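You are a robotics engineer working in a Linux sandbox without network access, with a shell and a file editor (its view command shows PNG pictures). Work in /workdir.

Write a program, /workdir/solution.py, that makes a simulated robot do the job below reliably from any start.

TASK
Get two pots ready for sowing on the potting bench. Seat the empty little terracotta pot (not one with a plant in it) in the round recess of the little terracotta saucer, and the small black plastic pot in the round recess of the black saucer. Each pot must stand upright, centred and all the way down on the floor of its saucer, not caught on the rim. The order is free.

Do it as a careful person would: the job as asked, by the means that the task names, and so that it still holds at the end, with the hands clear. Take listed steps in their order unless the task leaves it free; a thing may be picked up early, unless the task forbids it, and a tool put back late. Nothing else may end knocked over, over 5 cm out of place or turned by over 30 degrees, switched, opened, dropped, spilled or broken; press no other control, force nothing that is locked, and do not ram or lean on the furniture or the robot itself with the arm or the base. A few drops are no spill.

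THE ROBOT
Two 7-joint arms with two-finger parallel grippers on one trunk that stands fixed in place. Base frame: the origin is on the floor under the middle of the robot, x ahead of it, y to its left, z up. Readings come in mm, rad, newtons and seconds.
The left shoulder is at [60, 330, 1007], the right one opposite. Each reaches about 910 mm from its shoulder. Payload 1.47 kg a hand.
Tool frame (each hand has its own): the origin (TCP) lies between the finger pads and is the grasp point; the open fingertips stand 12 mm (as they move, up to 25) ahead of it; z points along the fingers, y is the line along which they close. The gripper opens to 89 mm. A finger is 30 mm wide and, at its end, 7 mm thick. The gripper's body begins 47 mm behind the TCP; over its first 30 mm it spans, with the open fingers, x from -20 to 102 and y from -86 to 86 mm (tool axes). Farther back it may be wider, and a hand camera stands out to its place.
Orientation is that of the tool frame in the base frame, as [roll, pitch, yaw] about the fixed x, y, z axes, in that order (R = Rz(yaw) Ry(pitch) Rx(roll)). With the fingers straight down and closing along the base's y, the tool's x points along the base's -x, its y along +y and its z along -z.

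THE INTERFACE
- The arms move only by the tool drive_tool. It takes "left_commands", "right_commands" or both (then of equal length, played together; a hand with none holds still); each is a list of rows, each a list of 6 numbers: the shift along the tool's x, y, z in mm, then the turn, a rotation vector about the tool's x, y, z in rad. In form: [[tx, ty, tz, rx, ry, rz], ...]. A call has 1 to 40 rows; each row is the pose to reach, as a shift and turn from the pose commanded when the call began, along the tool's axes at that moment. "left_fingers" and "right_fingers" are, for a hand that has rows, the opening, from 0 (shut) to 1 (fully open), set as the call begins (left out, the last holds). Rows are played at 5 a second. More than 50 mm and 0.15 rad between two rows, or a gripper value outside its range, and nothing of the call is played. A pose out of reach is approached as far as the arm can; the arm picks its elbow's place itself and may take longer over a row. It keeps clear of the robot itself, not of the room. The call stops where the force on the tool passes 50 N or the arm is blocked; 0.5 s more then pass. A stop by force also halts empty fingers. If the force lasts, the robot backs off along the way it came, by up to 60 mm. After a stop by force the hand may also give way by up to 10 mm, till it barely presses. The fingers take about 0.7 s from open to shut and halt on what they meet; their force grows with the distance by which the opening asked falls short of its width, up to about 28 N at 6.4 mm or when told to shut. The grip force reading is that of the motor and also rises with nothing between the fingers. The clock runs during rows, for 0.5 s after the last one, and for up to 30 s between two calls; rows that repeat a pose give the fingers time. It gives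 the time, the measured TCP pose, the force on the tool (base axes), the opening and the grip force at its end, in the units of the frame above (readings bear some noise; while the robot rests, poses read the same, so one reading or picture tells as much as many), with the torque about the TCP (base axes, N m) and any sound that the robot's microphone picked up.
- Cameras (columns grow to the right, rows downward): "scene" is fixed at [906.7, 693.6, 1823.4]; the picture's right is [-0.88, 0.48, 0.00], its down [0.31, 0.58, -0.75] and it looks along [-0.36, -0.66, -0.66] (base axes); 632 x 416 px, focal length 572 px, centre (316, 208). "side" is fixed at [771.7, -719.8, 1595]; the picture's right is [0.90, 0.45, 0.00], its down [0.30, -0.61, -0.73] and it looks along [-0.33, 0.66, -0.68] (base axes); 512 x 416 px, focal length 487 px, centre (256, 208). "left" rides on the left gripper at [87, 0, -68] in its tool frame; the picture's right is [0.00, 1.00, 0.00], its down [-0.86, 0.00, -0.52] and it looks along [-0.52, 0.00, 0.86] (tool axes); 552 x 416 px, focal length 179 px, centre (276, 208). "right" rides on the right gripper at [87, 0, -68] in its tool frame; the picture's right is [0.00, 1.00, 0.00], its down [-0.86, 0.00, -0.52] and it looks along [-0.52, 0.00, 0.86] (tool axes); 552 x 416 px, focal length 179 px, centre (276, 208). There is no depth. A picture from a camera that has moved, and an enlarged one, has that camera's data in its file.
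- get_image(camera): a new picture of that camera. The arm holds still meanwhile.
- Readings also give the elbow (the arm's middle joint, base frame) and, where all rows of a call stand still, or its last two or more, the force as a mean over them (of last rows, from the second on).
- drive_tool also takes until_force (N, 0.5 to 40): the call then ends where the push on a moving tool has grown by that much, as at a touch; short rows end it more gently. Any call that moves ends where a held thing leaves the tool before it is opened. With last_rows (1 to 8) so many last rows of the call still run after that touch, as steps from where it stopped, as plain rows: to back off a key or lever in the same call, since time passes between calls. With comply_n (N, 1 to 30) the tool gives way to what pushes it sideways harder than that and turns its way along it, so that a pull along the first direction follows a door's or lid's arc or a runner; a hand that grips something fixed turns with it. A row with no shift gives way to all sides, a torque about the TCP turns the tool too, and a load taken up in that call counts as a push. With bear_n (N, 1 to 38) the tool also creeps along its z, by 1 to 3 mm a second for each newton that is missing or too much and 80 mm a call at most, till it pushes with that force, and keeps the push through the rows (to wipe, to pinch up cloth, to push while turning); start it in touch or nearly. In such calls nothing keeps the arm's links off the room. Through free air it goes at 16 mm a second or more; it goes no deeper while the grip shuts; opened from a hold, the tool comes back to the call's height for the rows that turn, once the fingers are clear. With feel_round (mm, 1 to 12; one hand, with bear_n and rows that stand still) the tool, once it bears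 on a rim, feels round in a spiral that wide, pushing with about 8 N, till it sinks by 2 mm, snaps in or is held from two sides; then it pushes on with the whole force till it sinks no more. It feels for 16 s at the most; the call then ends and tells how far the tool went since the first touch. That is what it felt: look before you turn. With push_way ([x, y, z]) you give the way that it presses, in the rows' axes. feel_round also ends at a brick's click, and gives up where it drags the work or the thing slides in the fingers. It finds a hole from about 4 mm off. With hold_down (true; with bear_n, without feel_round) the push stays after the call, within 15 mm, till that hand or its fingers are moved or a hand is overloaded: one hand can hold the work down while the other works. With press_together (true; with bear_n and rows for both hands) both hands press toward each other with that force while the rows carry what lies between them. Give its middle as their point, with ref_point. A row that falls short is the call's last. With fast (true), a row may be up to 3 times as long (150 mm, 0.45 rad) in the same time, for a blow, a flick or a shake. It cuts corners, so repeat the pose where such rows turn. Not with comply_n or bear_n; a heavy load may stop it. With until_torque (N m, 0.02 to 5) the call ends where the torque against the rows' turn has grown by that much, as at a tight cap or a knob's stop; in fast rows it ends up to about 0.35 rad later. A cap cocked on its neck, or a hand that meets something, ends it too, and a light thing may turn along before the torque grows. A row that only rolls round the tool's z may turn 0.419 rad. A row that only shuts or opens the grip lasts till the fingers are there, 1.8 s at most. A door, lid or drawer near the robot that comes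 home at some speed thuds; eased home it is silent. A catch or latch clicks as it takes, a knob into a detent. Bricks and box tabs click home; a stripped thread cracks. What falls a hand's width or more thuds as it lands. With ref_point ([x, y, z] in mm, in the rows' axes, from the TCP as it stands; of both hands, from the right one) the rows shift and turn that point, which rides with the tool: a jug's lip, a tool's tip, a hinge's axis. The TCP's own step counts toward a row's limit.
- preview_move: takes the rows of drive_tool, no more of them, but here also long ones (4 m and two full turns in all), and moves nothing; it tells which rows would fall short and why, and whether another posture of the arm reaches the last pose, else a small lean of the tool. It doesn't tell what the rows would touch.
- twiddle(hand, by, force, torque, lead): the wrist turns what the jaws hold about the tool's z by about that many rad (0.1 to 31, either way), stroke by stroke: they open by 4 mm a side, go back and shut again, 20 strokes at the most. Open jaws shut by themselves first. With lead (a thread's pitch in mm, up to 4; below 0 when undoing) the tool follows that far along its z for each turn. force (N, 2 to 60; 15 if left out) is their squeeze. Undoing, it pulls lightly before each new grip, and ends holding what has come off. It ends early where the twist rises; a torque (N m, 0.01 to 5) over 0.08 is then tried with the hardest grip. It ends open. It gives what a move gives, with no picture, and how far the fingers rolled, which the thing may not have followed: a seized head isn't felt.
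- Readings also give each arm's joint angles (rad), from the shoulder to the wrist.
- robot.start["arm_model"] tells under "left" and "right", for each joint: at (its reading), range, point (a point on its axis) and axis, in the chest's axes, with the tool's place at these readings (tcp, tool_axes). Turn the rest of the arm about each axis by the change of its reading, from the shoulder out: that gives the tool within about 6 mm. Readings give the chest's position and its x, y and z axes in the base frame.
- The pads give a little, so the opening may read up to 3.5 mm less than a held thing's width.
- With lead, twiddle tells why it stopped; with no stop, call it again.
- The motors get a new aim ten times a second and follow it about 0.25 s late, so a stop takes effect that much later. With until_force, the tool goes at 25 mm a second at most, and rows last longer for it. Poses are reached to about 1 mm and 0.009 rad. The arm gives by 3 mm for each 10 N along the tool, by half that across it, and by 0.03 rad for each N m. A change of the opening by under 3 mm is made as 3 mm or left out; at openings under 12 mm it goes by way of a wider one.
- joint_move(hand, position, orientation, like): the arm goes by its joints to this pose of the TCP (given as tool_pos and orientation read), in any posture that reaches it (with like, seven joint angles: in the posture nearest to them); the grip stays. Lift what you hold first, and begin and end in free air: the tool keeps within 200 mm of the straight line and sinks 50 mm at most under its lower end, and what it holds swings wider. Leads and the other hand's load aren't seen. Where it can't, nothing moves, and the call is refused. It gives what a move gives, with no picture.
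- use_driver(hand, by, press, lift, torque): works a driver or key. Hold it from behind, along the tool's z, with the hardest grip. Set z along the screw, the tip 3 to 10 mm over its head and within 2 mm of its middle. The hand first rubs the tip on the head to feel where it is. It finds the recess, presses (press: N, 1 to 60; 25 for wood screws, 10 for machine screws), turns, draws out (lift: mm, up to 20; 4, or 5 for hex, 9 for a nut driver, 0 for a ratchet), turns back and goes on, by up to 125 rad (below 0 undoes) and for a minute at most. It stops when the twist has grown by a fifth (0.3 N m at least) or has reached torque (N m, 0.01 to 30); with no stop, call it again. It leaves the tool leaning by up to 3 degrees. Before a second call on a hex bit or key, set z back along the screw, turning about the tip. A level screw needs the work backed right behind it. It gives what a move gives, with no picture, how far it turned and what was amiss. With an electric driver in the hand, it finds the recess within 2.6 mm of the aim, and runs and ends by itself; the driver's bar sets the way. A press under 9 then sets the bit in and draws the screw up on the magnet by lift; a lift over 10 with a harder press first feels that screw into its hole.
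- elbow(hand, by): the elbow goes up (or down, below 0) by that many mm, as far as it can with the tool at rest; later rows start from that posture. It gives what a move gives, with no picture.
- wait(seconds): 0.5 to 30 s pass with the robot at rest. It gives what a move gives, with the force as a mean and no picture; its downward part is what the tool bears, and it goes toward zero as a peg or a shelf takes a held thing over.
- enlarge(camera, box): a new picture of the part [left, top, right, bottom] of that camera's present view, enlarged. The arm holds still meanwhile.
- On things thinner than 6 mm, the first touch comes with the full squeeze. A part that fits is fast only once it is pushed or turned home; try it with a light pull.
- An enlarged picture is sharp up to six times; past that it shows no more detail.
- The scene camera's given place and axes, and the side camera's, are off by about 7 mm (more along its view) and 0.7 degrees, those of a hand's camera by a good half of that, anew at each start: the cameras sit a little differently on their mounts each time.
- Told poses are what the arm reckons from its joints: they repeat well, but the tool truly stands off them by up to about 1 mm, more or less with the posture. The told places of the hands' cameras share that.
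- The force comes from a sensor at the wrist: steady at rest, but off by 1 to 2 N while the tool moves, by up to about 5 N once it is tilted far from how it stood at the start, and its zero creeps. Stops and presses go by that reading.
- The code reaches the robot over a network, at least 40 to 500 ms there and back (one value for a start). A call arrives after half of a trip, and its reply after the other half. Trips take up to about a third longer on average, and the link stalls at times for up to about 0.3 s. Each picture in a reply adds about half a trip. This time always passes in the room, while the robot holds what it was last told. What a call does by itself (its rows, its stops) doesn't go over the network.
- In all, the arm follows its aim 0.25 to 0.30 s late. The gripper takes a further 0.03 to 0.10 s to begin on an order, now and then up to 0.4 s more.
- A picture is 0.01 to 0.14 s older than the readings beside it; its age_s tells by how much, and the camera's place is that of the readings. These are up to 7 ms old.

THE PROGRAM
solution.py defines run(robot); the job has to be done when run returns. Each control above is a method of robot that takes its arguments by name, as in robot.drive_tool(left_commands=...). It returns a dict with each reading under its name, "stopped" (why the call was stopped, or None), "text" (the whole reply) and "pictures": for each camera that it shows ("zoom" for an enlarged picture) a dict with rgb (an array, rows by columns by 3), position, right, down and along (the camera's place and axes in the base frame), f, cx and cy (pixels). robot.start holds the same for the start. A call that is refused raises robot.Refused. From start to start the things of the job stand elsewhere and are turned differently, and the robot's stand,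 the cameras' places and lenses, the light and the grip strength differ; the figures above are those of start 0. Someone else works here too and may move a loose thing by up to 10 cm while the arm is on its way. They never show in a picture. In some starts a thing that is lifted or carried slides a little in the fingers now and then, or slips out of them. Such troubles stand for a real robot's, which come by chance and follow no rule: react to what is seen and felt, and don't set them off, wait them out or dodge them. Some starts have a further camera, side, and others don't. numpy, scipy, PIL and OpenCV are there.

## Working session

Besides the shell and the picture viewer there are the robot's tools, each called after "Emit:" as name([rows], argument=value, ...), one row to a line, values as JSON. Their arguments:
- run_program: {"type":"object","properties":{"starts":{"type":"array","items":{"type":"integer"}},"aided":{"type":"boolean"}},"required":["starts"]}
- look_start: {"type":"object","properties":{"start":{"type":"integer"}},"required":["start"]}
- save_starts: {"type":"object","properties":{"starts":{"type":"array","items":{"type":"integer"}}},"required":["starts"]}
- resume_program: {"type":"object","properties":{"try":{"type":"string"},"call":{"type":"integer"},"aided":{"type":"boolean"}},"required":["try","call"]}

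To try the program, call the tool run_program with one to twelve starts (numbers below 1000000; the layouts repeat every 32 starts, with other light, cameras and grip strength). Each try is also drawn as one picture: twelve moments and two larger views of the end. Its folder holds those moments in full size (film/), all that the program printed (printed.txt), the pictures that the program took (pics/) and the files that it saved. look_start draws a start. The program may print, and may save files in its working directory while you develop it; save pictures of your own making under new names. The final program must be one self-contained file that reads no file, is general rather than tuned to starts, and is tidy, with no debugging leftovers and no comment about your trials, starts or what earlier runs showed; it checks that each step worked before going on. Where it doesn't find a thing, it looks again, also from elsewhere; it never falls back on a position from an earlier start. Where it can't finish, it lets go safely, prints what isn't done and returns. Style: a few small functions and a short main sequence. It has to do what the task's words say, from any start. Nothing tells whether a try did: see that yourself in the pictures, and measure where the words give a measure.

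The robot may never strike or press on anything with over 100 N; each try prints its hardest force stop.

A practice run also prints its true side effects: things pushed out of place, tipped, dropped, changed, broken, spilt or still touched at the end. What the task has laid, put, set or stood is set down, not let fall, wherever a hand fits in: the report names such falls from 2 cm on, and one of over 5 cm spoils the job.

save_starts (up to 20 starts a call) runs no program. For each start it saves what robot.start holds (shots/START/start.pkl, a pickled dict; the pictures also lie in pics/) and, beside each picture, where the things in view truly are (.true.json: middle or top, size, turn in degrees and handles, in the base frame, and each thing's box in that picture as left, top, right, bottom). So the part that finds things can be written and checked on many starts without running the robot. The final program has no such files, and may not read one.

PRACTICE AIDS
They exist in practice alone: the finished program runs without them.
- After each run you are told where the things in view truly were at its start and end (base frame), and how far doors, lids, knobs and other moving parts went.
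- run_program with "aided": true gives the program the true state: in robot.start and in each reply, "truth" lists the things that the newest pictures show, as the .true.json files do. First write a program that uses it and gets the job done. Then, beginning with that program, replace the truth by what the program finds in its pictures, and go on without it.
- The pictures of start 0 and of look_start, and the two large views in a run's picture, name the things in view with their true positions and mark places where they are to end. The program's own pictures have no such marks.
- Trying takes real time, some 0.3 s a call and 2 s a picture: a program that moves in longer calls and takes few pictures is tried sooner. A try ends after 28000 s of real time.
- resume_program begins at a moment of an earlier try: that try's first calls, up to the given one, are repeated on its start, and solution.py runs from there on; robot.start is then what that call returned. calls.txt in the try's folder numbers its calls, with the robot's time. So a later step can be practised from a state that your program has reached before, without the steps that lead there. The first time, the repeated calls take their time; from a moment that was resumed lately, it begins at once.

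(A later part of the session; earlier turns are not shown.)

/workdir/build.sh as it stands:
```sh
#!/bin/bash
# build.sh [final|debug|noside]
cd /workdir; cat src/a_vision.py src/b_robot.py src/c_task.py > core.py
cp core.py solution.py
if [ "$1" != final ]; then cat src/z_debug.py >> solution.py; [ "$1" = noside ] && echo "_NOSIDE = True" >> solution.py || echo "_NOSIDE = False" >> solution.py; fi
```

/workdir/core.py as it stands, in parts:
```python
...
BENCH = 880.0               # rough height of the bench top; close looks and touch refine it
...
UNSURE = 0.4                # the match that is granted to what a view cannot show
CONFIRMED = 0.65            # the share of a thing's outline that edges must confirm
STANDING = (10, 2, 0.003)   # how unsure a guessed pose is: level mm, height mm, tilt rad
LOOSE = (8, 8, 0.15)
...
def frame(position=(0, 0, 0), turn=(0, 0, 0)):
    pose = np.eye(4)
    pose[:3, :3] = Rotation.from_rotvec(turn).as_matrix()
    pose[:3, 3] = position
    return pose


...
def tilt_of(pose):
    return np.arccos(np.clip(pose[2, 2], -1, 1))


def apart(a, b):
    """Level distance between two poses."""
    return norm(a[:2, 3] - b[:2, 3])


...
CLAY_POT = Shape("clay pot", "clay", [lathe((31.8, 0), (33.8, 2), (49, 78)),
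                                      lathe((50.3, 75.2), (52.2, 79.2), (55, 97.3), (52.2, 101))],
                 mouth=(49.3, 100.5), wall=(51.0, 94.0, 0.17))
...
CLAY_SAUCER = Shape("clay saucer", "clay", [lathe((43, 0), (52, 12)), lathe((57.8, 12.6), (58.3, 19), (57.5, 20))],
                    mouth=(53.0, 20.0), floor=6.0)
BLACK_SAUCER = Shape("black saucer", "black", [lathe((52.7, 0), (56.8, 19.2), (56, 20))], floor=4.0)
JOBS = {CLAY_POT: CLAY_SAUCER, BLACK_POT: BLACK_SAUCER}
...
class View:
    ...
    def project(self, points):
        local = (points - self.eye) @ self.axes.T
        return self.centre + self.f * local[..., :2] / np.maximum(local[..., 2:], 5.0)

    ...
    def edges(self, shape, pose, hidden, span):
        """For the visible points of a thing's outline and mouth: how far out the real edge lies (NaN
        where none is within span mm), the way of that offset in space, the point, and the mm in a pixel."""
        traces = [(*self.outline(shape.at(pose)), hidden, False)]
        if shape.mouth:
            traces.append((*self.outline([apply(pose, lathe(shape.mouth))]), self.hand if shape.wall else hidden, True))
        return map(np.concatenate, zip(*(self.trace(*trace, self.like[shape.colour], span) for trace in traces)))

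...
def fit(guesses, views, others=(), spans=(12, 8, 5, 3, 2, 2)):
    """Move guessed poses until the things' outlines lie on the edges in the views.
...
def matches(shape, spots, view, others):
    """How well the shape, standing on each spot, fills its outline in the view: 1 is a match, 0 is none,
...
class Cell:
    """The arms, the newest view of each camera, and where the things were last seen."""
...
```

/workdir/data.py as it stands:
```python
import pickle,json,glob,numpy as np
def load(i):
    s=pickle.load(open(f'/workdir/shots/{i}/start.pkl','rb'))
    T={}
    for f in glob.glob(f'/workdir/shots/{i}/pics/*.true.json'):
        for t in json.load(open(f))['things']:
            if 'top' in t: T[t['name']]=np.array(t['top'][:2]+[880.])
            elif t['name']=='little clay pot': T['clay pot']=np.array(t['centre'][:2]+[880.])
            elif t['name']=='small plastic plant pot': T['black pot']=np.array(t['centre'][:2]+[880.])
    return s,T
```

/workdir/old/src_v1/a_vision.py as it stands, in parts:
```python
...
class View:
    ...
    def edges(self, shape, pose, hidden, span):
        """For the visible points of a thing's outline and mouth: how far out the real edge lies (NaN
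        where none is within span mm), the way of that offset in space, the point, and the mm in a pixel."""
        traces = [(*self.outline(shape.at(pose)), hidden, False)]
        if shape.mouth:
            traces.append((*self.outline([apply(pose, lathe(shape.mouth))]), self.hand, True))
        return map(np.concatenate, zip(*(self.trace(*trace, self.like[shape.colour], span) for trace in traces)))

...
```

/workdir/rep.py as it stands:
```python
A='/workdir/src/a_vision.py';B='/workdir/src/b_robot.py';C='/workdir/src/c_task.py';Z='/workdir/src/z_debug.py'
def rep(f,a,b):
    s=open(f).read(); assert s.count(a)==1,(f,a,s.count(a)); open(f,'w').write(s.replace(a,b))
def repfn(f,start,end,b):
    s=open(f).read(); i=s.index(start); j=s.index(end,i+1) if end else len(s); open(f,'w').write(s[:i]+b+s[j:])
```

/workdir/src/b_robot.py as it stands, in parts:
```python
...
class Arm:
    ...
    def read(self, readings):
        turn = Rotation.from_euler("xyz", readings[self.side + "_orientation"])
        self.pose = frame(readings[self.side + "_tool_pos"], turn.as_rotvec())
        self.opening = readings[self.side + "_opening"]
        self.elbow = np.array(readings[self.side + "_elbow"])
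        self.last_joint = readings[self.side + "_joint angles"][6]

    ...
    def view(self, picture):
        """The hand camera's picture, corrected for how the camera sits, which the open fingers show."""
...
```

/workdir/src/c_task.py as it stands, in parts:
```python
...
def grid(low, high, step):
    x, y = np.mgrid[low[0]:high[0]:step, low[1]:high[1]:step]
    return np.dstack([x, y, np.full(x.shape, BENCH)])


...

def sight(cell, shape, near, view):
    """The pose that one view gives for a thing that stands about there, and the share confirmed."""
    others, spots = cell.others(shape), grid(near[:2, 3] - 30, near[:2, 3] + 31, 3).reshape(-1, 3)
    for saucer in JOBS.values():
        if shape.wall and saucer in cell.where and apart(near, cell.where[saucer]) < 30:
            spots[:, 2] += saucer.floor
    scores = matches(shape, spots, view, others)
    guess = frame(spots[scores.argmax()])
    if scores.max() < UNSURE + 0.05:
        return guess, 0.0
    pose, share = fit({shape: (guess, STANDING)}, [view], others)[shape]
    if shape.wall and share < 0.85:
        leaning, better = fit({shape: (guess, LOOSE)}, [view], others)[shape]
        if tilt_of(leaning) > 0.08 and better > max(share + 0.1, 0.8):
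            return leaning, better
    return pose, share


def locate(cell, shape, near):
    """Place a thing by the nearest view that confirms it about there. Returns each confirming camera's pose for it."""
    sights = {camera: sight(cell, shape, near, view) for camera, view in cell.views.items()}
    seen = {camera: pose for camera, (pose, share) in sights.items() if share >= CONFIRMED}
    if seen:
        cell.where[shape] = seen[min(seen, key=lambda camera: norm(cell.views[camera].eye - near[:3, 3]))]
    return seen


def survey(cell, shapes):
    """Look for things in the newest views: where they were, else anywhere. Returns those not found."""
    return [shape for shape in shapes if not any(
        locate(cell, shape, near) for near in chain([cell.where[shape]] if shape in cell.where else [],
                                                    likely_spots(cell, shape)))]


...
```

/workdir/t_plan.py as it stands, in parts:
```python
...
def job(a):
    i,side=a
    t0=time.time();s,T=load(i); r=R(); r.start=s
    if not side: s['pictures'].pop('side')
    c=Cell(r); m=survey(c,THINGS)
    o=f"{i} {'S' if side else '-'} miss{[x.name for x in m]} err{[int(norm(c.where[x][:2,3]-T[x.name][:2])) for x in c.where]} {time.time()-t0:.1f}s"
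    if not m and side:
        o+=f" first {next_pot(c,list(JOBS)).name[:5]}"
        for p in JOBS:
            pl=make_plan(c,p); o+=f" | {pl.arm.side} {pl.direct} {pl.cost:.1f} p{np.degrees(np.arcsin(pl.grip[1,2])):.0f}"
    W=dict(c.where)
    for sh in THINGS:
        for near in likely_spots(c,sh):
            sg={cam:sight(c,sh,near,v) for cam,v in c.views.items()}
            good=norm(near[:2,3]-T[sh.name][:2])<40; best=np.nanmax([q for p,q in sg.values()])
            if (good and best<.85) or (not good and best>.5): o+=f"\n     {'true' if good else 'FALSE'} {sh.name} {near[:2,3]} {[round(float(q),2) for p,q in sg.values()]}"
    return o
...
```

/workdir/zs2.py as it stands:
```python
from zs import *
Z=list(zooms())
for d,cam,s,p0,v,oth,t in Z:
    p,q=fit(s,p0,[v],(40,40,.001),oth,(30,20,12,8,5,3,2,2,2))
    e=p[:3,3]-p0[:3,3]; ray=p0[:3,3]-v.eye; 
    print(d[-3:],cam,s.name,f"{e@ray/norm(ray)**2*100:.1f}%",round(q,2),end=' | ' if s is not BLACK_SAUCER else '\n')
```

```bash
cd /workdir && python - <<'E'
from rep import *
repfn(C,"def sight(","def survey(",'''def sight(cell, shape, near, view):
    """The pose that one view gives for a thing that stands about there, and the share confirmed."""
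    others, spots = cell.others(shape), grid(near[:2, 3] - 30, near[:2, 3] + 31, 3).reshape(-1, 3)
    for saucer in JOBS.values():
        if shape.wall and saucer in cell.where and apart(near, cell.where[saucer]) < 30:
            spots[:, 2] += saucer.floor
    scores = matches(shape, spots, view, others)
    guess = frame(spots[scores.argmax()])
    if scores.max() < UNSURE + 0.05:
        return guess, np.nan if scores.mean() > UNSURE / 2 else 0.0
    pose, share = fit({shape: (guess, STANDING)}, [view], others)[shape]
    if shape.wall and share < 0.85:
        leaning, better = fit({shape: (guess, LOOSE)}, [view], others)[shape]
        if 0.08 < tilt_of(leaning) < 0.4 and 0 < leaning[2, 3] - BENCH < 30 and better > max(share + 0.1, 0.8):
            return leaning, better
    return pose, share


def locate(cell, shape, near):
    """Place a thing that stands about there, if the views agree on it; the sharpest view counts most.
    Returns the pose that each confirming camera gives."""
    sights = {camera: sight(cell, shape, near, view) for camera, view in cell.views.items()}
    sharpness = {camera: view.f / norm(view.eye - near[:3, 3]) for camera, view in cell.views.items()}
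    seen = {camera: pose for camera, (pose, share) in sights.items() if share >= CONFIRMED}
    if not seen or np.nansum([(share - 0.5) * sharpness[camera] ** 2 for camera, (_, share) in sights.items()]) < 0:
        return {}
    cell.where[shape] = seen[max(seen, key=sharpness.get)]
    return seen


''')
rep(A,"""
                    mouth=(53.0, 20.0), floor=6.0)""","""
                    floor=6.0)""")
rep(A,"self.hand if shape.wall else hidden, True","self.hand, True")
s=open('t_plan.py').read()
s=s.replace("best=np.nanmax([q for p,q in sg.values()])","ok=bool(locate(c,sh,near)); c.where=dict(W); best=np.nanmax([0]+[q for p,q in sg.values()])").replace("if (good and best<.85) or (not good and best>.5)","if (good and (best<.85 or not ok)) or (not good and ok)").replace("""{[round(float(q),2) for p,q in sg.values()]}\"""","""{[round(float(q),2) for p,q in sg.values()]} {ok}\"""").replace("if not m and side","if 0")
open('t_plan.py','w').write(s)
E
./build.sh debug; OMP_NUM_THREADS=1 python t_plan.py; python zs2.py 2>&1 | tail -3
```

```text
0 S miss[] err[6, 0, 2, 1] 1.3s
0 - miss[] err[6, 11, 10, 9] 1.0s
1 S miss[] err[0, 13, 12, 6] 1.4s
1 - miss[] err[0, 13, 12, 6] 1.0s
2 S miss[] err[11, 14, 6, 5] 1.2s
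2 - miss[] err[11, 14, 23, 18] 0.9s
3 S miss[] err[14, 12, 12, 12] 1.2s
     FALSE clay pot [ 676. -348.] [0.0, 0.72, nan, nan] True
3 - miss[] err[9, 10, 20, 2] 0.8s
4 S miss[] err[2, 10, 13, 12] 1.4s
4 - miss[] err[14, 10, 13, 12] 1.1s
5 S miss[] err[7, 6, 20, 12] 1.4s
5 - miss[] err[7, 6, 20, 12] 0.9s
6 S miss[] err[11, 5, 6, 5] 1.2s
     FALSE clay pot [ 712. -378.] [0.87, 0.51, nan, 0.0] True
     FALSE black pot [ 718. -246.] [0.71, 0.61, nan, 0.0] True
6 - miss[] err[11, 5, 6, 5] 0.9s
     FALSE clay pot [ 700. -378.] [0.87, nan, 0.0] True
7 S miss[] err[14, 11, 11, 12] 1.1s
7 - miss[] err[14, 11, 11, 12] 0.7s
     FALSE clay pot [ 766. -366.] [0.93, nan, 0.0] True
8 S miss[] err[8, 3, 3, 7] 1.3s
8 - miss[] err[8, 6, 7, 7] 0.9s
9 S miss[] err[2, 5, 7, 2] 1.5s
9 - miss[] err[2, 4, 11, 2] 1.1s
10 S miss[] err[8, 2, 3, 11] 1.3s
     FALSE black pot [1048.  816.] [nan, nan, nan, 0.71] True
10 - miss[] err[8, 10, 13, 11] 1.0s
     FALSE black pot [1048.  816.] [nan, nan, 0.71] True
11 S miss[] err[4, 4, 7, 8] 1.2s
11 - miss[] err[4, 11, 18, 8] 0.9s
12 S miss[] err[10, 19, 8, 10] 1.2s
     FALSE black saucer [280. 264.] [0.8, nan, nan, nan] True
12 - miss[] err[17, 19, 18, 17] 0.9s
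     FALSE black saucer [280. 264.] [0.8, nan, nan] True
13 S miss[] err[6, 19, 21, 6] 1.2s
13 - miss[] err[27, 19, 21, 1] 1.0s
     FALSE clay pot [610. 294.] [0.71, 0.0, nan] True
14 S miss[] err[8, 9, 11, 11] 1.4s
14 - miss[] err[8, 9, 11, 11] 1.0s
15 S miss[] err[3, 19, 36, 7] 1.5s
15 - miss[] err[36, 19, 36, 0] 1.1s
16 S miss[] err[3, 5, 13, 6] 1.6s
16 - miss[] err[3, 5, 13, 6] 1.1s
17 S miss[] err[3, 10, 10, 3] 1.2s
17 - miss[] err[17, 10, 10, 13] 0.8s
18 S miss[] err[4, 3, 3, 2] 1.4s
18 - miss[] err[4, 2, 8, 2] 1.0s
19 S miss[] err[3, 7, 9, 1] 1.3s
     FALSE clay saucer [1030. -294.] [nan, 0.71, nan, nan] True
19 - miss[] err[8, 7, 9, 1] 0.8s
20 S miss[] err[15, 8, 12, 11] 1.1s
20 - miss[] err[15, 8, 12, 11] 0.8s
     FALSE clay pot [ 664. -450.] [0.66, nan, nan] True
     true clay pot [610.  60.] [0.0, 0.9, nan] False
21 S miss[] err[5, 4, 7, 4] 1.2s
21 - miss[] err[5, 8, 1, 6] 0.9s
    p,q=fit(s,p0,[v],(40,40,.001),oth,(30,20,12,8,5,3,2,2,2))
        ~~~^^^^^^^^^^^^^^^^^^^^^^^^^^^^^^^^^^^^^^^^^^^^^^^^^^
TypeError: fit() takes from 2 to 4 positional arguments but 6 were given
```

```bash
cd /workdir && python - <<'E'
from rep import *
rep(C,"""    if the views agree on it; the sharpest view counts most.""".strip(),"""if the views agree on it; sharper views count more.""")
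rep(C,"""    sharpness = {camera: view.f / norm(view.eye - near[:3, 3]) for camera, view in cell.views.items()}
""","""    distance = {camera: norm(view.eye - near[:3, 3]) for camera, view in cell.views.items()}
    votes = [(share - 0.5) * (cell.views[camera].f / distance[camera]) ** 2 for camera, (_, share) in sights.items()]
""")
rep(C,"np.nansum([(share - 0.5) * sharpness[camera] ** 2 for camera, (_, share) in sights.items()]) < 0","np.nansum(votes) < 0")
rep(C,"seen[max(seen, key=sharpness.get)]","seen[min(seen, key=distance.get)]")
rep(C,"grid(near[:2, 3] - 30, near[:2, 3] + 31, 3)","grid(near[:2, 3] - 36, near[:2, 3] + 37, 3)")
E
./build.sh debug; python - <<'E'
from core import *
from data import load
class R: pass
s,T=load(20); r=R(); r.start=s; c=Cell(r); v=c.views['scene']; near=frame(T['clay pot'])
sp=grid(near[:2, 3] - 36, near[:2, 3] + 37, 3).reshape(-1, 3); sc=matches(CLAY_POT,sp,v,[]); print(sc.max(),sc.mean(),T['clay pot'],v.project(T['clay pot']))
im=s['pictures']['scene']['rgb'][:,:,::-1].copy(); im2=im.copy(); im2[v.hand]//=2; im2[...,1]=np.maximum(im2[...,1],v.like['clay']*255)
cv2.imwrite('v/a.png',np.hstack([im,im2]))
E
```

```text
0.9619990110687894 0.2326364692471088 [633.  30. 880.] [413.76423918 224.09062975]
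```

View /workdir/v/a.png

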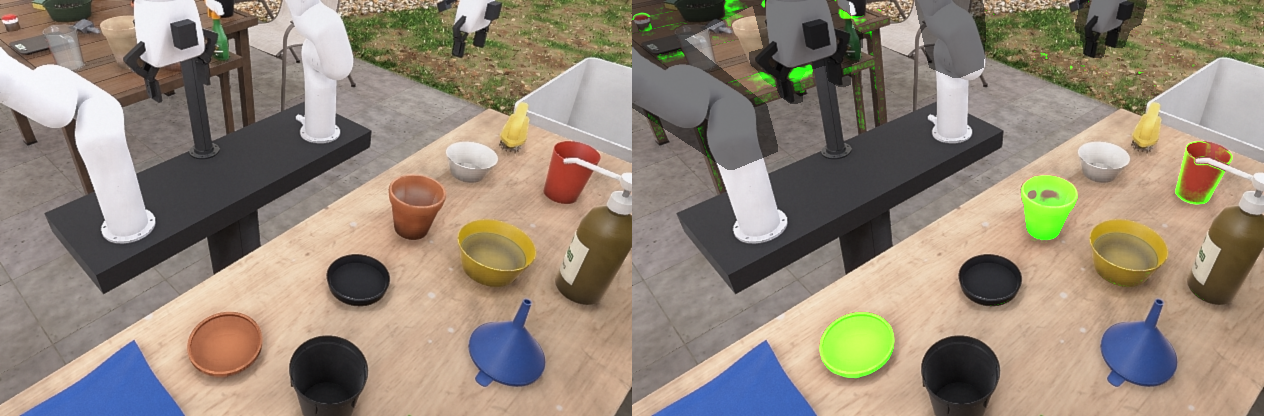

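Emit:
run_program(starts=[4,7,8,3], aided=true)

```text
start 4: the program ran to its end; ended at 107 s after 83 calls; force stops 0; side effects: none; picture: runs/008_start4/film.png
truly, at the start (base frame, mm): little clay pot middle [686.0, 90.0, 930.0], turned -51.0 degrees; clay saucer top [591.0, -221.0, 886.0], turned -77.0 degrees; small plastic plant pot middle [778.0, -282.0, 928.0], turned 122.0 degrees; black saucer top [826.0, -69.0, 884.0], turned -179.0 degrees; little clay saucer middle [591.0, -221.0, 890.0], turned -77.0 degrees
truly, at the end (base frame, mm): little clay pot middle [590.0, -220.0, 936.0], turned -66.0 degrees; clay saucer top [591.0, -221.0, 886.0], turned -76.0 degrees; small plastic plant pot middle [825.0, -68.0, 932.0], turned 105.0 degrees; black saucer top [826.0, -69.0, 884.0], turned -179.0 degrees; scrubbing brush middle [599.0, 553.0, 922.0], turned -70.0 degrees
truly, parts that move: left potting bench drawer slides from 0 (shut) to 385 (open) mm: 0 at the start, 0 to 0 on the way, 0 at the end; plant food pump slides from 0 (shut) to 13 (open) mm: -0 at the start, -0 to -0 on the way, -0 at the end; right potting bench drawer slides from 0 (shut) to 385 (open) mm: 0 at the start, 0 to 0 on the way, 0 at the end
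truetilt 0 0.95
[51] inspect True rim in tool [ 7.4 45.3  0.7]
[55] measure black pot [825.6 -67.9 887.4] tilt 0.3 ERR [ 0.4 -0.1 -0.6] truetilt 1 0.94 | black saucer [825.1 -68.1 874.7] tilt 0.1 ERR [-0.8  0.9 -5.3] truetilt 0 0.97
[55] inspect True rim in tool [ 7.5 45.5  0.6]
   #57 77.0 right n15 [786.1, -44.8, 977.4] F[0.1, 0.5, 0.1] op8.3 stopped in row 5 (right hand): the force on the tool changed by as much as was asked; the commanded pose now l 
Looking again: the black pot did not come down where it should
   #59 79.3 right n40 [786.2, -44.6, 977.4] F[0.0, 0.2, 0.1] op8.3 stopped in row 4 (right hand): the force on the tool changed by as much as was asked; the commanded pose now l 
[68] measure clay pot [ 592.2 -221.4  886.1] tilt 0.2 ERR [ 2.2 -1.3  0.6] truetilt 0 1.00 | clay saucer [ 592.7 -222.8  879.7] tilt 0.0 ERR [ 1.7 -1.8 -0.3] truetilt 0 0.97
[68] is_seated clay pot True off [-0.6  1.4  0.4]
[68] locate black pot near [825 -69] -> [825.9 -70.7 883.3] tilt 0.0 ERR [ 0.9 -2.7 -0.7] truetilt 0 [0.97, 0.95, 0.7, 0.72]
[68] locate black saucer near [825 -68] -> [826.4 -69.  879.7] tilt 0.0 ERR [ 0.4 -0.  -0.3] truetilt 0 [0.96, 1.0, nan, nan]
[68] make_plan black pot right direct True cost 6.3 posture [584.5   0.7] pitch 40
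[72] locate black pot near [825 -70] -> [826.1 -71.  884.1] tilt 0.0 ERR [ 1.1 -3.   0.1] truetilt 0 [0.98, 0.94, 0.95]
[72] locate clay pot near [ 592 -221] -> [ 590.7 -222.3  885.8] tilt 0.0 ERR [ 0.7 -2.3  0.3] truetilt 0 [0.95, nan, nan]
[72] locate clay saucer near [ 592 -222] -> [ 593.4 -225.   880.1] tilt 0.0 ERR [ 2.4 -4.   0.1] truetilt 0 [0.9, nan, nan]
[72] locate black saucer near [826 -69] -> [827.6 -70.7 879.9] tilt 0.0 ERR [ 1.6 -1.7 -0.1] truetilt 0 [1.0, 1.0, 0.97]
[74] measure black pot [826.3 -70.7 884. ] tilt 0.1 ERR [ 1.2 -2.6 -0. ] truetilt 0 0.95 | black saucer [827.1 -72.4 879.7] tilt 0.0 ERR [ 1.1 -3.4 -0.3] truetilt 0 0.96
[74] is_seated black pot True off [-0.8  1.7  0.3]
[81] measure clay pot [ 592.5 -222.   886.2] tilt 0.2 ERR [ 2.6 -1.8  0.7] truetilt 0 1.00 | clay saucer [ 593.1 -223.4  879.9] tilt 0.0 ERR [ 2.1 -2.4 -0.1] truetilt 0 0.97
[81] is_seated clay pot True off [-0.6  1.4  0.3]
[83] measure black pot [828.9 -72.1 883.8] tilt 0.1 ERR [ 3.9 -4.  -0.2] truetilt 0 0.91 | black saucer [829.6 -73.8 879.6] tilt 0.0 ERR [ 3.6 -4.8 -0.4] truetilt 0 0.99
[83] is_seated black pot True off [-0.7  1.8  0.2]
The clay pot is seated in the clay saucer.
The black pot is seated in the black saucer.

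start 7: the program ran to its end; ended at 127 s after 96 calls; force stops 0; side effects: none; picture: runs/008_start7/film.png
truly, at the start (base frame, mm): little clay pot middle [719.0, 149.0, 930.0], turned 151.0 degrees; clay saucer top [744.0, -360.0, 886.0], turned -69.0 degrees; small plastic plant pot middle [665.0, -163.0, 928.0], turned -71.0 degrees; black saucer top [703.0, -22.0, 884.0], turned -176.0 degrees; scrubbing brush middle [599.0, 553.0, 922.0], turned -70.0 degrees; white measuring bowl middle [600.0, 340.0, 906.0], turned 0.0 degrees; black saucer middle [703.0, -22.0, 890.0], turned -176.0 degrees
truly, at the end (base frame, mm): little clay pot middle [744.0, -360.0, 936.0], turned 48.0 degrees; clay saucer top [744.0, -360.0, 886.0], turned -69.0 degrees; small plastic plant pot middle [702.0, -22.0, 932.0], turned -55.0 degrees; black saucer top [703.0, -22.0, 884.0], turned -176.0 degrees; scrubbing brush middle [599.0, 553.0, 922.0], turned -70.0 degrees
truly, parts that move: left potting bench drawer slides from 0 (shut) to 385 (open) mm: 0 at the start, 0 to 0 on the way, 0 at the end; plant food pump slides from 0 (shut) to 13 (open) mm: -0 at the start, -0 to -0 on the way, -0 at the end
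7] tilt 0.1 ERR [-0.9 -2.8 -3.8] truetilt 0 0.99 | clay saucer [ 743.5 -362.7  875.6] tilt 0.0 ERR [-0.5 -2.7 -4.4] truetilt 0 0.99
[57] is_seated clay pot True off [-0.3 -0.2  0.1]
[57] make_plan black pot right direct True cost 1.5 posture [509.8   1.6] pitch 0
[61] locate black pot near [ 664 -164] -> [ 663.9 -163.9  878.9] tilt 0.1 ERR [-1.1 -0.9 -1.1] truetilt 0 [0.98, 0.94, 0.95]
[61] locate clay pot near [ 743 -362] -> [ 740.7 -361.7  885.1] tilt 0.0 ERR [-3.3 -1.7 -0.4] truetilt 0 [0.92, 0.97, nan]
[61] locate clay saucer near [ 743 -362] -> [ 741.7 -360.9  880. ] tilt 0.0 ERR [-2.3 -0.9 -0. ] truetilt 0 [nan, 0.95, nan]
[61] locate black saucer near [703 -22] -> [703.6 -23.5 879. ] tilt 0.0 ERR [ 0.6 -1.5 -1. ] truetilt 0 [1.0, 1.0, nan]
[61] is_seated black pot False off [ -39.7 -140.3   -4.1]
[64] measure black pot [ 664.1 -163.2  878.3] tilt 0.6 ERR [-1.2 -0.6 -1.7] truetilt 0 0.89
   #66 100.7 right n4 [616.3, -176.7, 967.6] F[-0.2, -0.2, -0.2] op10.4  
[70] measure black pot [ 661.  -165.6  914. ] tilt 1.7 ERR [-0.7 -1.  -1. ] truetilt 2 0.94
[70] inspect True rim in tool [ -0.3 -49.3   1.6]
[74] measure black pot [705.1 -19.9 916. ] tilt 1.4 ERR [ 0.2  0.4 -2. ] truetilt 1 0.94 | black saucer [702.7 -22.4 878.7] tilt 0.0 ERR [-0.3 -0.4 -1.3] truetilt 0 1.00
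[74] inspect True rim in tool [ -1.1 -50.2   2.9]
[78] measure black pot [702.5 -22.6 891.4] tilt 0.2 ERR [ 0.5  0.2 -2.6] truetilt 2 0.93 | black saucer [702.7 -22.5 878.7] tilt 0.0 ERR [-0.3 -0.5 -1.3] truetilt 0 1.00
[78] inspect True rim in tool [ -1.2 -50.5   3.2]
   #80 113.3 right n15 [659.8, -48.3, 971.6] F[-0.4, -0.3, 0.4] op10.4 stopped in row 11 (right hand): the force on the tool changed by as much as was asked; the commanded pose now  
[85] measure black pot [701.5 -23.  882.7] tilt 0.0 ERR [-0.5 -1.  -1.3] truetilt 0 0.91 | black saucer [702.7 -22.6 878.6] tilt 0.0 ERR [-0.3 -0.6 -1.4] truetilt 0 1.00
[85] is_seated black pot True off [-1.2 -0.4  0.1]
[94] measure clay pot [ 742.8 -361.2  886. ] tilt 0.1 ERR [-1.2 -1.1  0.5] truetilt 0 1.00 | clay saucer [ 743.2 -361.   880. ] tilt 0.0 ERR [-0.8 -1.  -0. ] truetilt 0 0.98
[94] is_seated clay pot True off [-0.4 -0.2  0. ]
[96] measure black pot [704.6 -19.6 882.6] tilt 0.0 ERR [ 2.6  2.4 -1.4] truetilt 0 0.96 | black saucer [705.9 -19.6 878.6] tilt 0.0 ERR [ 2.9  2.4 -1.4] truetilt 0 1.00
[96] is_seated black pot True off [-1.3  0.1  0. ]
The clay pot is seated in the clay saucer.
The black pot is seated in the black saucer.

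start 8: the program ran to its end; ended at 89 s after 69 calls; force stops 0; side effects: none; picture: runs/008_start8/film.png
truly, at the start (base frame, mm): little clay pot middle [762.0, 30.0, 930.0], turned -177.0 degrees; clay saucer top [527.0, -375.0, 886.0], turned -108.0 degrees; small plastic plant pot middle [822.0, -308.0, 928.0], turned -6.0 degrees; black saucer top [832.0, -105.0, 884.0], turned 90.0 degrees; little clay saucer middle [527.0, -375.0, 890.0], turned -108.0 degrees; white measuring bowl middle [600.0, 340.0, 906.0], turned 0.0 degrees
truly, at the end (base frame, mm): little clay pot middle [528.0, -374.0, 936.0], turned -171.0 degrees; clay saucer top [527.0, -375.0, 886.0], turned -108.0 degrees; small plastic plant pot middle [831.0, -103.0, 932.0], turned -12.0 degrees; black saucer top [832.0, -105.0, 884.0], turned 90.0 degrees; little clay saucer middle [527.0, -375.0, 890.0], turned -108.0 degrees; scrubbing brush middle [599.0, 553.0, 922.0], turned -70.0 degrees
truly, parts that move: plant food pump slides from 0 (shut) to 13 (open) mm: -0 at the start, -0 to -0 on the way, -0 at the end; left potting bench drawer slides from 0 (shut) to 385 (open) mm: 0 at the start, 0 to 0 on the way, 0 at the end; right potting bench drawer slides from 0 (shut) to 385 (open) mm: 0 at the start, 0 to 0 on the way, 0 at the end
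374.1  884.9] tilt 0.0 ERR [ 1.6 -0.1 -0.6] truetilt 0 1.00 | clay saucer [ 528.9 -375.   878.9] tilt 0.1 ERR [ 1.9  0.  -1.1] truetilt 0 1.00
[30] is_seated clay pot True off [ 0.7  0.9 -0. ]
[30] make_plan black pot right direct True cost 5.8 posture [566.   -1.2] pitch -40
[34] locate black pot near [ 821 -309] -> [ 822.9 -307.6  879.7] tilt 0.0 ERR [ 0.9  0.4 -0.3] truetilt 0 [0.95, nan, 0.88]
[34] locate clay pot near [ 529 -374] -> [ 528.8 -374.9  885.3] tilt 0.0 ERR [ 0.8 -0.9 -0.2] truetilt 0 [0.97, nan, nan]
[34] locate clay saucer near [ 528 -374] -> [ 527.4 -376.8  880.2] tilt 0.0 ERR [ 0.4 -1.8  0.2] truetilt 0 [0.95, 0.8, nan]
[34] locate black saucer near [ 834 -103] -> [ 833.7 -104.5  876.2] tilt 0.1 ERR [ 1.7  0.5 -3.8] truetilt 0 [1.0, nan, 1.0]
[34] is_seated black pot False off [ -10.8 -203.1   -0.5]
[37] measure black pot [ 823.2 -307.4  880. ] tilt 0.2 ERR [1.2 0.8 0. ] truetilt 0 0.80
   #39 60.2 right n4 [778.8, -285.1, 968.7] F[1.2, 0.0, 1.8] op10.5  
[43] measure black pot [ 834.2 -306.1  922.8] tilt 8.3 ERR [1.2 1.3 0.3] truetilt 8 0.99
[43] inspect True rim in tool [ 9.4 46.3 -1.6]
[47] measure black pot [ 833.1 -104.8  914.8] tilt 0.6 ERR [ 1.5  0.3 -1.2] truetilt 0 0.95 | black saucer [ 833.2 -103.3  879.5] tilt 0.1 ERR [ 1.3  1.7 -0.5] truetilt 0 1.00
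[47] inspect True rim in tool [ 9.2 46.9 -0.5]
[51] measure black pot [ 833.8 -103.5  893.8] tilt 0.8 ERR [0.2 0.8 0.8] truetilt 0 0.98 | black saucer [ 832.1 -102.6  881.1] tilt 0.1 ERR [0.1 2.4 1.1] truetilt 0 1.00
[51] inspect True rim in tool [ 9.6 45.6 -1.6]
   #53 73.2 right n15 [792.7, -76.6, 974.9] F[1.1, 0.3, 1.7] op10.1 stopped in row 9 (right hand): the force on the tool changed by as much as was asked; the commanded pose now l 
[58] measure black pot [ 830.3 -102.8  885. ] tilt 0.1 ERR [-0.7  0.3  1. ] truetilt 0 0.91 | black saucer [ 831.3 -104.3  881.2] tilt 0.1 ERR [-0.6  0.7  1.2] truetilt 0 1.00
[58] is_seated black pot True off [-1.   1.5 -0.1]
[67] measure clay pot [ 531.3 -372.9  886.3] tilt 0.0 ERR [3.3 1.1 0.8] truetilt 0 1.00 | clay saucer [ 530.5 -373.9  880.2] tilt 0.0 ERR [3.5 1.1 0.2] truetilt 0 1.00
[67] is_seated clay pot True off [0.9 1.  0.1]
[69] measure black pot [826.3 -99.  885. ] tilt 0.1 ERR [-4.6  4.   1. ] truetilt 0 0.94 | black saucer [ 827.5 -100.9  881.2] tilt 0.1 ERR [-4.5  4.1  1.2] truetilt 0 1.00
[69] is_seated black pot True off [-1.2  1.9 -0.1]
The clay pot is seated in the clay saucer.
The black pot is seated in the black saucer.

start 3: the program ran to its end; ended at 123 s after 112 calls; force stops 0; side effects: none; picture: runs/008_start3/film.png
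truly, at the start (base frame, mm): little clay pot middle [546.0, 69.0, 930.0], turned 114.0 degrees; clay saucer top [672.0, -314.0, 886.0], turned -26.0 degrees; small plastic plant pot middle [763.0, -45.0, 928.0], turned -72.0 degrees; black saucer top [574.0, -122.0, 884.0], turned 55.0 degrees; scrubbing brush middle [599.0, 553.0, 922.0], turned -70.0 degrees; black saucer middle [574.0, -122.0, 890.0], turned 55.0 degrees; white measuring bowl middle [600.0, 340.0, 906.0], turned 0.0 degrees; little clay saucer middle [672.0, -314.0, 890.0], turned -26.0 degrees
truly, at the end (base frame, mm): little clay pot middle [672.0, -315.0, 936.0], turned 70.0 degrees; clay saucer top [672.0, -314.0, 886.0], turned -26.0 degrees; small plastic plant pot middle [574.0, -123.0, 932.0], turned -63.0 degrees; black saucer top [574.0, -122.0, 884.0], turned 55.0 degrees; scrubbing brush middle [599.0, 553.0, 922.0], turned -70.0 degrees
truly, parts that move: left potting bench drawer slides from 0 (shut) to 385 (open) mm: 0 at the start, 0 to 0 on the way, 0 at the end; right potting bench drawer slides from 0 (shut) to 385 (open) mm: 0 at the start, 0 to 0 on the way, 0 at the end; plant food pump slides from 0 (shut) to 13 (open) mm: -0 at the start, -0 to -0 on the way, -0 at the end
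ilt 0.2 ERR [ 1.3 -0.7  0.4] truetilt 0 1.00 | clay saucer [ 673.  -315.6  879.8] tilt 0.0 ERR [ 1.  -1.6 -0.2] truetilt 0 0.99
[73] is_seated clay pot True off [0.2 0.1 0.1]
[73] make_plan black pot right direct True cost 3.5 posture [615.7   1.2] pitch 14
[77] locate black pot near [764 -45] -> [764.8 -44.  878.8] tilt 0.0 ERR [ 1.7  1.  -1.2] truetilt 0 [0.96, 0.93, 0.91]
[77] locate clay pot near [ 673 -315] -> [ 674.8 -310.2  883.8] tilt 0.0 ERR [ 2.8  4.8 -1.7] truetilt 0 [nan, 0.97, 0.19]
[77] locate clay saucer near [ 673 -315] -> [ 674.2 -312.6  879.7] tilt 0.0 ERR [ 2.2  1.4 -0.3] truetilt 0 [nan, nan, 0.74]
[77] locate black saucer near [ 573 -118] -> [ 575.2 -121.3  878.8] tilt 0.0 ERR [ 1.2  0.7 -1.2] truetilt 0 [1.0, 0.91, 1.0]
[77] is_seated black pot False off [189.6  77.3  -3.9]
[80] measure black pot [764.6 -44.  878.9] tilt 0.1 ERR [ 1.6  0.9 -1.1] truetilt 0 0.92
   #82 96.9 right n4 [730.0, -79.2, 967.7] F[0.0, 0.0, -0.1] op9.2  
[86] measure black pot [773.1 -41.4 920.9] tilt 5.9 ERR [ 1.9  0.9 -1.3] truetilt 6 0.98
[86] inspect True rim in tool [  6.7 -48.3  -3.3]
[90] measure black pot [ 575.7 -119.3  915.1] tilt 0.6 ERR [ 1.8  1.2 -1.9] truetilt 1 0.95 | black saucer [ 575.8 -121.1  877.4] tilt 0.0 ERR [ 1.8  0.9 -2.6] truetilt 0 1.00
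[90] inspect True rim in tool [  7.1 -49.1  -3.3]
[94] measure black pot [ 576.  -120.9  890. ] tilt 0.0 ERR [ 2.   2.1 -3. ] truetilt 0 0.97 | black saucer [ 575.9 -120.8  876.9] tilt 0.1 ERR [ 1.9  1.2 -3.1] truetilt 0 0.98
[94] inspect True rim in tool [  6.8 -49.5  -2.9]
   #96 110.1 right n15 [547.4, -161.4, 972.3] F[0.1, 0.1, 0.4] op9.2 stopped in row 9 (right hand): the force on the tool changed by as much as was asked; the commanded pose now l 
[101] measure black pot [ 576.1 -121.1  881. ] tilt 0.0 ERR [ 2.1  1.9 -3. ] truetilt 0 0.91 | black saucer [ 576.  -120.9  876.8] tilt 0.1 ERR [ 2.   1.1 -3.2] truetilt 0 0.96
[101] is_seated black pot True off [ 0.1 -0.1  0.2]
[110] measure clay pot [ 673.4 -313.5  885.7] tilt 0.2 ERR [1.5 1.3 0.2] truetilt 0 1.00 | clay saucer [ 673.2 -313.5  879.5] tilt 0.0 ERR [ 1.2  0.5 -0.5] truetilt 0 1.00
[110] is_seated clay pot True off [0.2 0.  0.2]
[112] measure black pot [ 575.9 -121.1  880.9] tilt 0.0 ERR [ 1.9  1.9 -3.1] truetilt 0 0.94 | black saucer [ 575.6 -121.3  876.7] tilt 0.1 ERR [ 1.6  0.6 -3.3] truetilt 0 0.95
[112] is_seated black pot True off [0.3 0.3 0.2]
The clay pot is seated in the clay saucer.
The black pot is seated in the black saucer.
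```

```bash
cd /workdir && cat > pr.sh <<'E'
#!/bin/bash
# compact log
grep -v " locate \| inspect " runs/$1/printed.txt | sed 's/: the force on the tool changed.*//; s/truetilt/tt/g; s/  */ /g' | cut -c1-190 | sed -n "${2:-1,200}p"
E
chmod +x pr.sh; ./pr.sh 008_start3 1,32; echo; ./pr.sh 008_start7 1,22; echo; ./pr.sh 008_start4 1,22; grep -h "locate" runs/008_start3/printed.txt | head -16 | cut -c1-150
```

```text
[0] make_plan clay pot right direct True cost 0.7 posture [500.3 -1.7] pitch 0
[5] is_seated clay pot False off [-123.3 379. -8. ]
[8] measure clay pot [544.9 69.5 877.4] tilt 0.3 ERR [-1.3 0.7 -2.1] tt 0 0.98
 #10 17.6 right n4 [509.4, 32.6, 971.7] F[0.4, -0.1, 1.2] op11.8 
[14] measure clay pot [541.8 67.3 913.2] tilt 1.6 ERR [-0.4 0.4 -3.3] tt 2 1.00
[18] measure clay pot [ 667.1 -306.9 918. ] tilt 0.4 ERR [-1.9 2.8 -1.5] tt 0 1.00 | clay saucer [ 669.7 -312.7 878. ] tilt 0.0 ERR [-2.3 1.3 -2. ] tt 0 0.96
[22] measure clay pot [ 669.7 -312. 916.2] tilt 0.3 ERR [-2.3 2.7 -2.3] tt 0 1.00 | clay saucer [ 669.7 -313. 877.3] tilt 0.0 ERR [-2.3 1. -2.7] tt 0 1.00
[26] measure clay pot [ 671.1 -313.8 889.3] tilt 0.3 ERR [-1.2 2.1 -5.2] tt 0 1.00 | clay saucer [ 670.5 -316.3 883.4] tilt 0.1 ERR [-1.5 -2.3 3.4] tt 0 0.87
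 #28 36.8 right n15 [621.8, -319.2, 978.0] F[0.2, 0.4, -1.8] op11.5 stopped in row 15 (right hand)
[33] measure clay pot [ 668.7 -315.8 889.3] tilt 0.2 ERR [-3.3 2. 3.8] tt 0 1.00 | clay saucer [ 669.1 -312.5 883.2] tilt 0.1 ERR [-2.9 1.5 3.2] tt 0 0.97
[33] is_seated clay pot False off [-0.5 -3.4 0. ]
[33] make_plan clay pot right direct True cost -0.1 posture [487.6 -1.5] pitch 0
[39] measure clay pot [ 670.8 -317.4 885.6] tilt 0.2 ERR [-1.2 0.4 0.1] tt 0 1.00 | clay saucer [ 671.1 -314.3 879.5] tilt 0.0 ERR [-0.9 -0.3 -0.5] tt 0 0.95
[39] is_seated clay pot False off [-0.3 -3.1 0. ]
[42] measure clay pot [ 670.9 -317. 884. ] tilt 0.1 ERR [-1. 1. -1.5] tt 0 0.95
 #44 53.0 right n4 [620.0, -316.4, 978.4] F[0.1, 0.1, 0.6] op11.8 
[48] measure clay pot [ 664.9 -315. 915.1] tilt 2.2 ERR [-2.2 2.5 -1.5] tt 2 1.00
[52] measure clay pot [ 671.4 -314. 916.3] tilt 0.1 ERR [-1.7 2. -1.2] tt 1 0.97 | clay saucer [ 670.9 -313.1 875.2] tilt 0.0 ERR [-1.1 0.9 -4.8] tt 0 0.98
[56] measure clay pot [ 672.9 -313.7 889.2] tilt 0.6 ERR [-0.5 1.7 -2.3] tt 1 1.00 | clay saucer [ 671.6 -313.2 872.8] tilt 0.0 ERR [-0.4 0.8 -7.2] tt 0 0.97
 #58 63.5 right n15 [622.0, -313.9, 977.8] F[0.4, 0.2, -2.0] op11.8 stopped in row 5 (right hand)
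Looking again: the clay pot did not come down where it should
 #60 65.6 right n40 [622.0, -314.0, 977.8] F[0.4, 0.2, -2.0] op11.8 stopped in row 3 (right hand)
[67] make_plan clay pot right direct True cost 0.2 posture [490.7 1.6] pitch 0
[73] measure clay pot [ 673.3 -315.5 885.9] tilt 0.2 ERR [ 1.3 -0.7 0.4] tt 0 1.00 | clay saucer [ 673. -315.6 879.8] tilt 0.0 ERR [ 1. -1.6 -0.2] tt 0 0.99
[73] is_seated clay pot True off [0.2 0.1 0.1]
[73] make_plan black pot right direct True cost 3.5 posture [615.7 1.2] pitch 14
[77] is_seated black pot False off [189.6 77.3 -3.9]
[80] measure black pot [764.6 -44. 878.9] tilt 0.1 ERR [ 1.6 0.9 -1.1] tt 0 0.92
 #82 96.9 right n4 [730.0, -79.2, 967.7] F[0.0, 0.0, -0.1] op9.2 
[86] measure black pot [773.1 -41.4 920.9] tilt 5.9 ERR [ 1.9 0.9 -1.3] tt 6 0.98
[90] measure black pot [ 575.7 -119.3 915.1] tilt 0.6 ERR [ 1.8 1.2 -1.9] tt 1 0.95 | black saucer [ 575.8 -121.1 877.4] tilt 0.0 ERR [ 1.8 0.9 -2.6] tt 0 1.00
[94] measure black pot [ 576. -120.9 890. ] tilt 0.0 ERR [ 2. 2.1 -3. ] tt 0 0.97 | black saucer [ 575.9 -120.8 876.9] tilt 0.1 ERR [ 1.9 1.2 -3.1] tt 0 0.98

[0] make_plan clay pot right direct True cost 5.9 posture [592.7 -0.8] pitch -40
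[5] make_plan clay pot left direct False cost 3.7 posture [555.8 -1.3] pitch -14
[10] is_seated clay pot False off [ 7.4 551.4 -7.7]
[13] measure clay pot [750. 190.4 878.3] tilt 0.4 ERR [ 0.9 -0.9 -1.2] tt 0 0.99
 #15 33.5 left n4 [705.3, 215.4, 972.1] F[0.2, -0.5, 0.0] op12.3 
[19] measure clay pot [753.8 192.1 917.2] tilt 2.6 ERR [ 1.9 -1.7 -1.4] tt 2 1.00
[23] measure clay pot [792.8 100.1 916.4] tilt 0.4 ERR [ 1.4 -2.1 -2.1] tt 0 0.99
 #25 44.3 left n15 [763.6, 141.2, 972.9] F[0.5, -0.2, -1.6] op12.3 stopped in row 10 (left hand)
[28] is_seated clay pot False off [ 50. 461.8 -8.6]
[28] make_plan clay pot right direct True cost 6.7 posture [619.9 0.6] pitch 40
[33] is_seated clay pot False off [ 49.1 462.3 -7.4]
[36] measure clay pot [792.4 101.7 878.9] tilt 0.3 ERR [ 1.4 -0.6 -0.6] tt 0 0.95
 #38 69.0 right n4 [793.2, 49.7, 973.4] F[-0.3, -1.3, 0.1] op14.1 
[42] measure clay pot [795.4 101.3 917.5] tilt 2.9 ERR [ 1. -1.2 -1. ] tt 3 1.00
[46] measure clay pot [ 743.1 -360.9 915. ] tilt 0.5 ERR [-1.3 -3. -1.5] tt 1 1.00 | clay saucer [ 743.1 -362.3 879. ] tilt 0.0 ERR [-0.9 -2.3 -1. ] tt 0 0.94
[50] measure clay pot [ 743.2 -361.9 894.5] tilt 0.2 ERR [-1.9 -2.1 -1. ] tt 1 1.00 | clay saucer [ 742.5 -362.4 875.5] tilt 0.0 ERR [-1.5 -2.4 -4.5] tt 0 1.00
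 #52 83.7 right n15 [697.3, -372.0, 980.1] F[-0.3, 0.0, -2.1] op14.1 stopped in row 5 (right hand)
[57] measure clay pot [ 743.2 -362.8 881.7] tilt 0.1 ERR [-0.9 -2.8 -3.8] tt 0 0.99 | clay saucer [ 743.5 -362.7 875.6] tilt 0.0 ERR [-0.5 -2.7 -4.4] tt 0 0.99
[57] is_seated clay pot True off [-0.3 -0.2 0.1]
[57] make_plan black pot right direct True cost 1.5 posture [509.8 1.6] pitch 0
[61] is_seated black pot False off [ -39.7 -140.3 -4.1]
[64] measure black pot [ 664.1 -163.2 878.3] tilt 0.6 ERR [-1.2 -0.6 -1.7] tt 0 0.89

[0] make_plan clay pot right direct True cost 2.2 posture [616.8 -1.5] pitch 0
[6] is_seated clay pot False off [ 93.4 310. -8.8]
[9] measure clay pot [687.4 88.2 877.5] tilt 0.2 ERR [ 1.3 -1.6 -2. ] tt 0 1.00
 #11 27.3 right n4 [642.3, 66.7, 971.8] F[-0.4, 0.4, 0.7] op11.7 
[15] measure clay pot [682.8 85.1 912.8] tilt 2.8 ERR [ 1.8 -1.5 -2.7] tt 3 1.00
[19] measure clay pot [ 594.4 -221.7 910.6] tilt 0.3 ERR [ 0.3 -2.5 -0.9] tt 0 1.00 | clay saucer [ 590.9 -224.2 877.8] tilt 0.0 ERR [-0.1 -3.2 -2.2] tt 0 0.99
[23] measure clay pot [ 591.5 -225.2 892.3] tilt 0.4 ERR [ 1.4 -1.8 -2.2] tt 0 1.00 | clay saucer [ 591.4 -223.8 876.6] tilt 0.0 ERR [ 0.4 -2.8 -3.4] tt 0 0.99
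 #25 42.0 right n15 [540.9, -232.0, 985.0] F[0.1, 0.6, -2.3] op11.2 stopped in row 6 (right hand)
[30] measure clay pot [ 591.3 -222.4 883. ] tilt 0.2 ERR [ 1.3 -2.3 -2.5] tt 0 1.00 | clay saucer [ 591.6 -223.8 876.4] tilt 0.1 ERR [ 0.6 -2.8 -3.6] tt 0 0.99
[30] is_seated clay pot True off [-0.4 1.4 0.6]
[30] make_plan black pot right direct True cost 5.5 posture [553.6 -1.4] pitch -40
[34] is_seated black pot False off [ -51.1 -213.8 -1.1]
[37] measure black pot [ 778.1 -282. 878.9] tilt 0.1 ERR [ 0.1 0. -1.1] tt 0 0.79
 #39 60.3 right n4 [729.5, -274.5, 967.4] F[0.4, 0.6, -0.4] op10.4 
[43] measure black pot [ 787.6 -278.2 922.6] tilt 7.9 ERR [ 0. -1.2 -0.8] tt 8 0.98
[47] measure black pot [836.9 -59.1 914.7] tilt 6.9 ERR [ 0.9 -0.4 -0.7] tt 7 0.96 | black saucer [826.2 -68.7 874.9] tilt 0.1 ERR [ 0.2 0.3 -5.1] tt 0 0.96
[51] measure black pot [826.4 -68.7 915.9] tilt 0.8 ERR [-0.3 0.2 -1.1] tt 1 0.92 | black saucer [825.1 -68.3 874.4] tilt 0.1 ERR [-0.8 0.7 -5.6] tt 0 0.95
[55] measure black pot [825.6 -67.9 887.4] tilt 0.3 ERR [ 0.4 -0.1 -0.6] tt 1 0.94 | black saucer [825.1 -68.1 874.7] tilt 0.1 ERR [-0.8 0.9 -5.3] tt 0 0.97
 #57 77.0 right n15 [786.1, -44.8, 977.4] F[0.1, 0.5, 0.1] op8.3 stopped in row 5 (right hand)
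Looking again: the black pot did not come down where it should
 #59 79.3 right n40 [786.2, -44.6, 977.4] F[0.0, 0.2, 0.1] op8.3 stopped in row 4 (right hand)
[68] measure clay pot [ 592.2 -221.4 886.1] tilt 0.2 ERR [ 2.2 -1.3 0.6] tt 0 1.00 | clay saucer [ 592.7 -222.8 879.7] tilt 0.0 ERR [ 1.7 -1.8 -0.3] tt 0 0.97
[0] locate clay pot near [544  72] -> [545.2  67.4 879.5] tilt 0.1 ERR [-0.8 -1.6 -0. ] truetilt 0 [0.89, 0.86, 0.9, 0.87]
[0] locate black pot near [766 -48] -> [767.8 -44.1 878.1] tilt 0.0 ERR [ 4.8  0.9 -1.9] truetilt 0 [0.97, 0.97, 0.88, 0.96]
[0] locate clay saucer near [ 670 -312] -> [ 667.3 -313.   880.3] tilt 0.0 ERR [-4.7  1.   0.3] truetilt 0 [1.0, 0.8, nan, 1.0]
[0] locate black saucer near [ 574 -120] -> [ 576.8 -121.7  876.9] tilt 0.0 ERR [ 2.8  0.3 -3.1] truetilt 0 [1.0, 1.0, nan, 1.0]
[5] locate clay pot near [545  67] -> [545.2  69.6 877.8] tilt 0.0 ERR [-0.8  0.6 -1.7] truetilt 0 [0.9, 0.9, 0.87]
[5] locate black pot near [767 -44] -> [763.6 -43.7 878.9] tilt 0.0 ERR [ 0.6  1.3 -1.1] truetilt 0 [0.97, 0.97, 0.92]
[5] locate clay saucer near [ 667 -313] -> [ 668.5 -309.4  879.8] tilt 0.0 ERR [-3.5  4.6 -0.2] truetilt 0 [1.0, 0.79, 1.0]
[5] locate black saucer near [ 576 -121] -> [ 574.  -123.3  877. ] tilt 0.1 ERR [-0.  -1.3 -3. ] truetilt 0 [1.0, 1.0, 1.0]
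[37] locate clay pot near [ 668 -315] -> [ 671.  -317.4  884. ] tilt 0.0 ERR [-1.   0.6 -1.5] truetilt 0 [0.74, 0.99, 0.94]
[37] locate black pot near [763 -43] -> [763.  -49.  877.7] tilt 0.0 ERR [-0.  -4.  -2.3] truetilt 0 [0.98, 0.97, nan]
[37] locate clay saucer near [ 669 -312] -> [ 670.8 -311.8  879.6] tilt 0.0 ERR [-1.2  2.2 -0.4] truetilt 0 [0.96, nan, 0.76]
[37] locate black saucer near [ 573 -123] -> [ 576.3 -132.2  879.2] tilt 0.0 ERR [  2.3 -10.2  -0.8] truetilt 0 [1.0, nan, nan]
[67] locate clay pot near [ 672 -313] -> [ 673.8 -313.6  886. ] tilt 0.0 ERR [1.8 1.4 0.5] truetilt 0 [0.7, 0.94, 0.85, 0.77]
[67] locate black pot near [762 -49] -> [761.4 -40.4 878.3] tilt 0.0 ERR [-1.6  4.6 -1.7] truetilt 0 [0.97, 0.98, 0.89, 0.64]
[67] locate clay saucer near [ 671 -313] -> [ 671.5 -316.6  880.1] tilt 0.0 ERR [-0.5 -2.6  0.1] truetilt 0 [0.88, nan, nan, 0.65]
[67] locate black saucer near [ 576 -132] -> [ 573.7 -117.3  879. ] tilt 0.0 ERR [-0.3  4.7 -1. ] truetilt 0 [1.0, 1.0, 1.0, 0.64]
```

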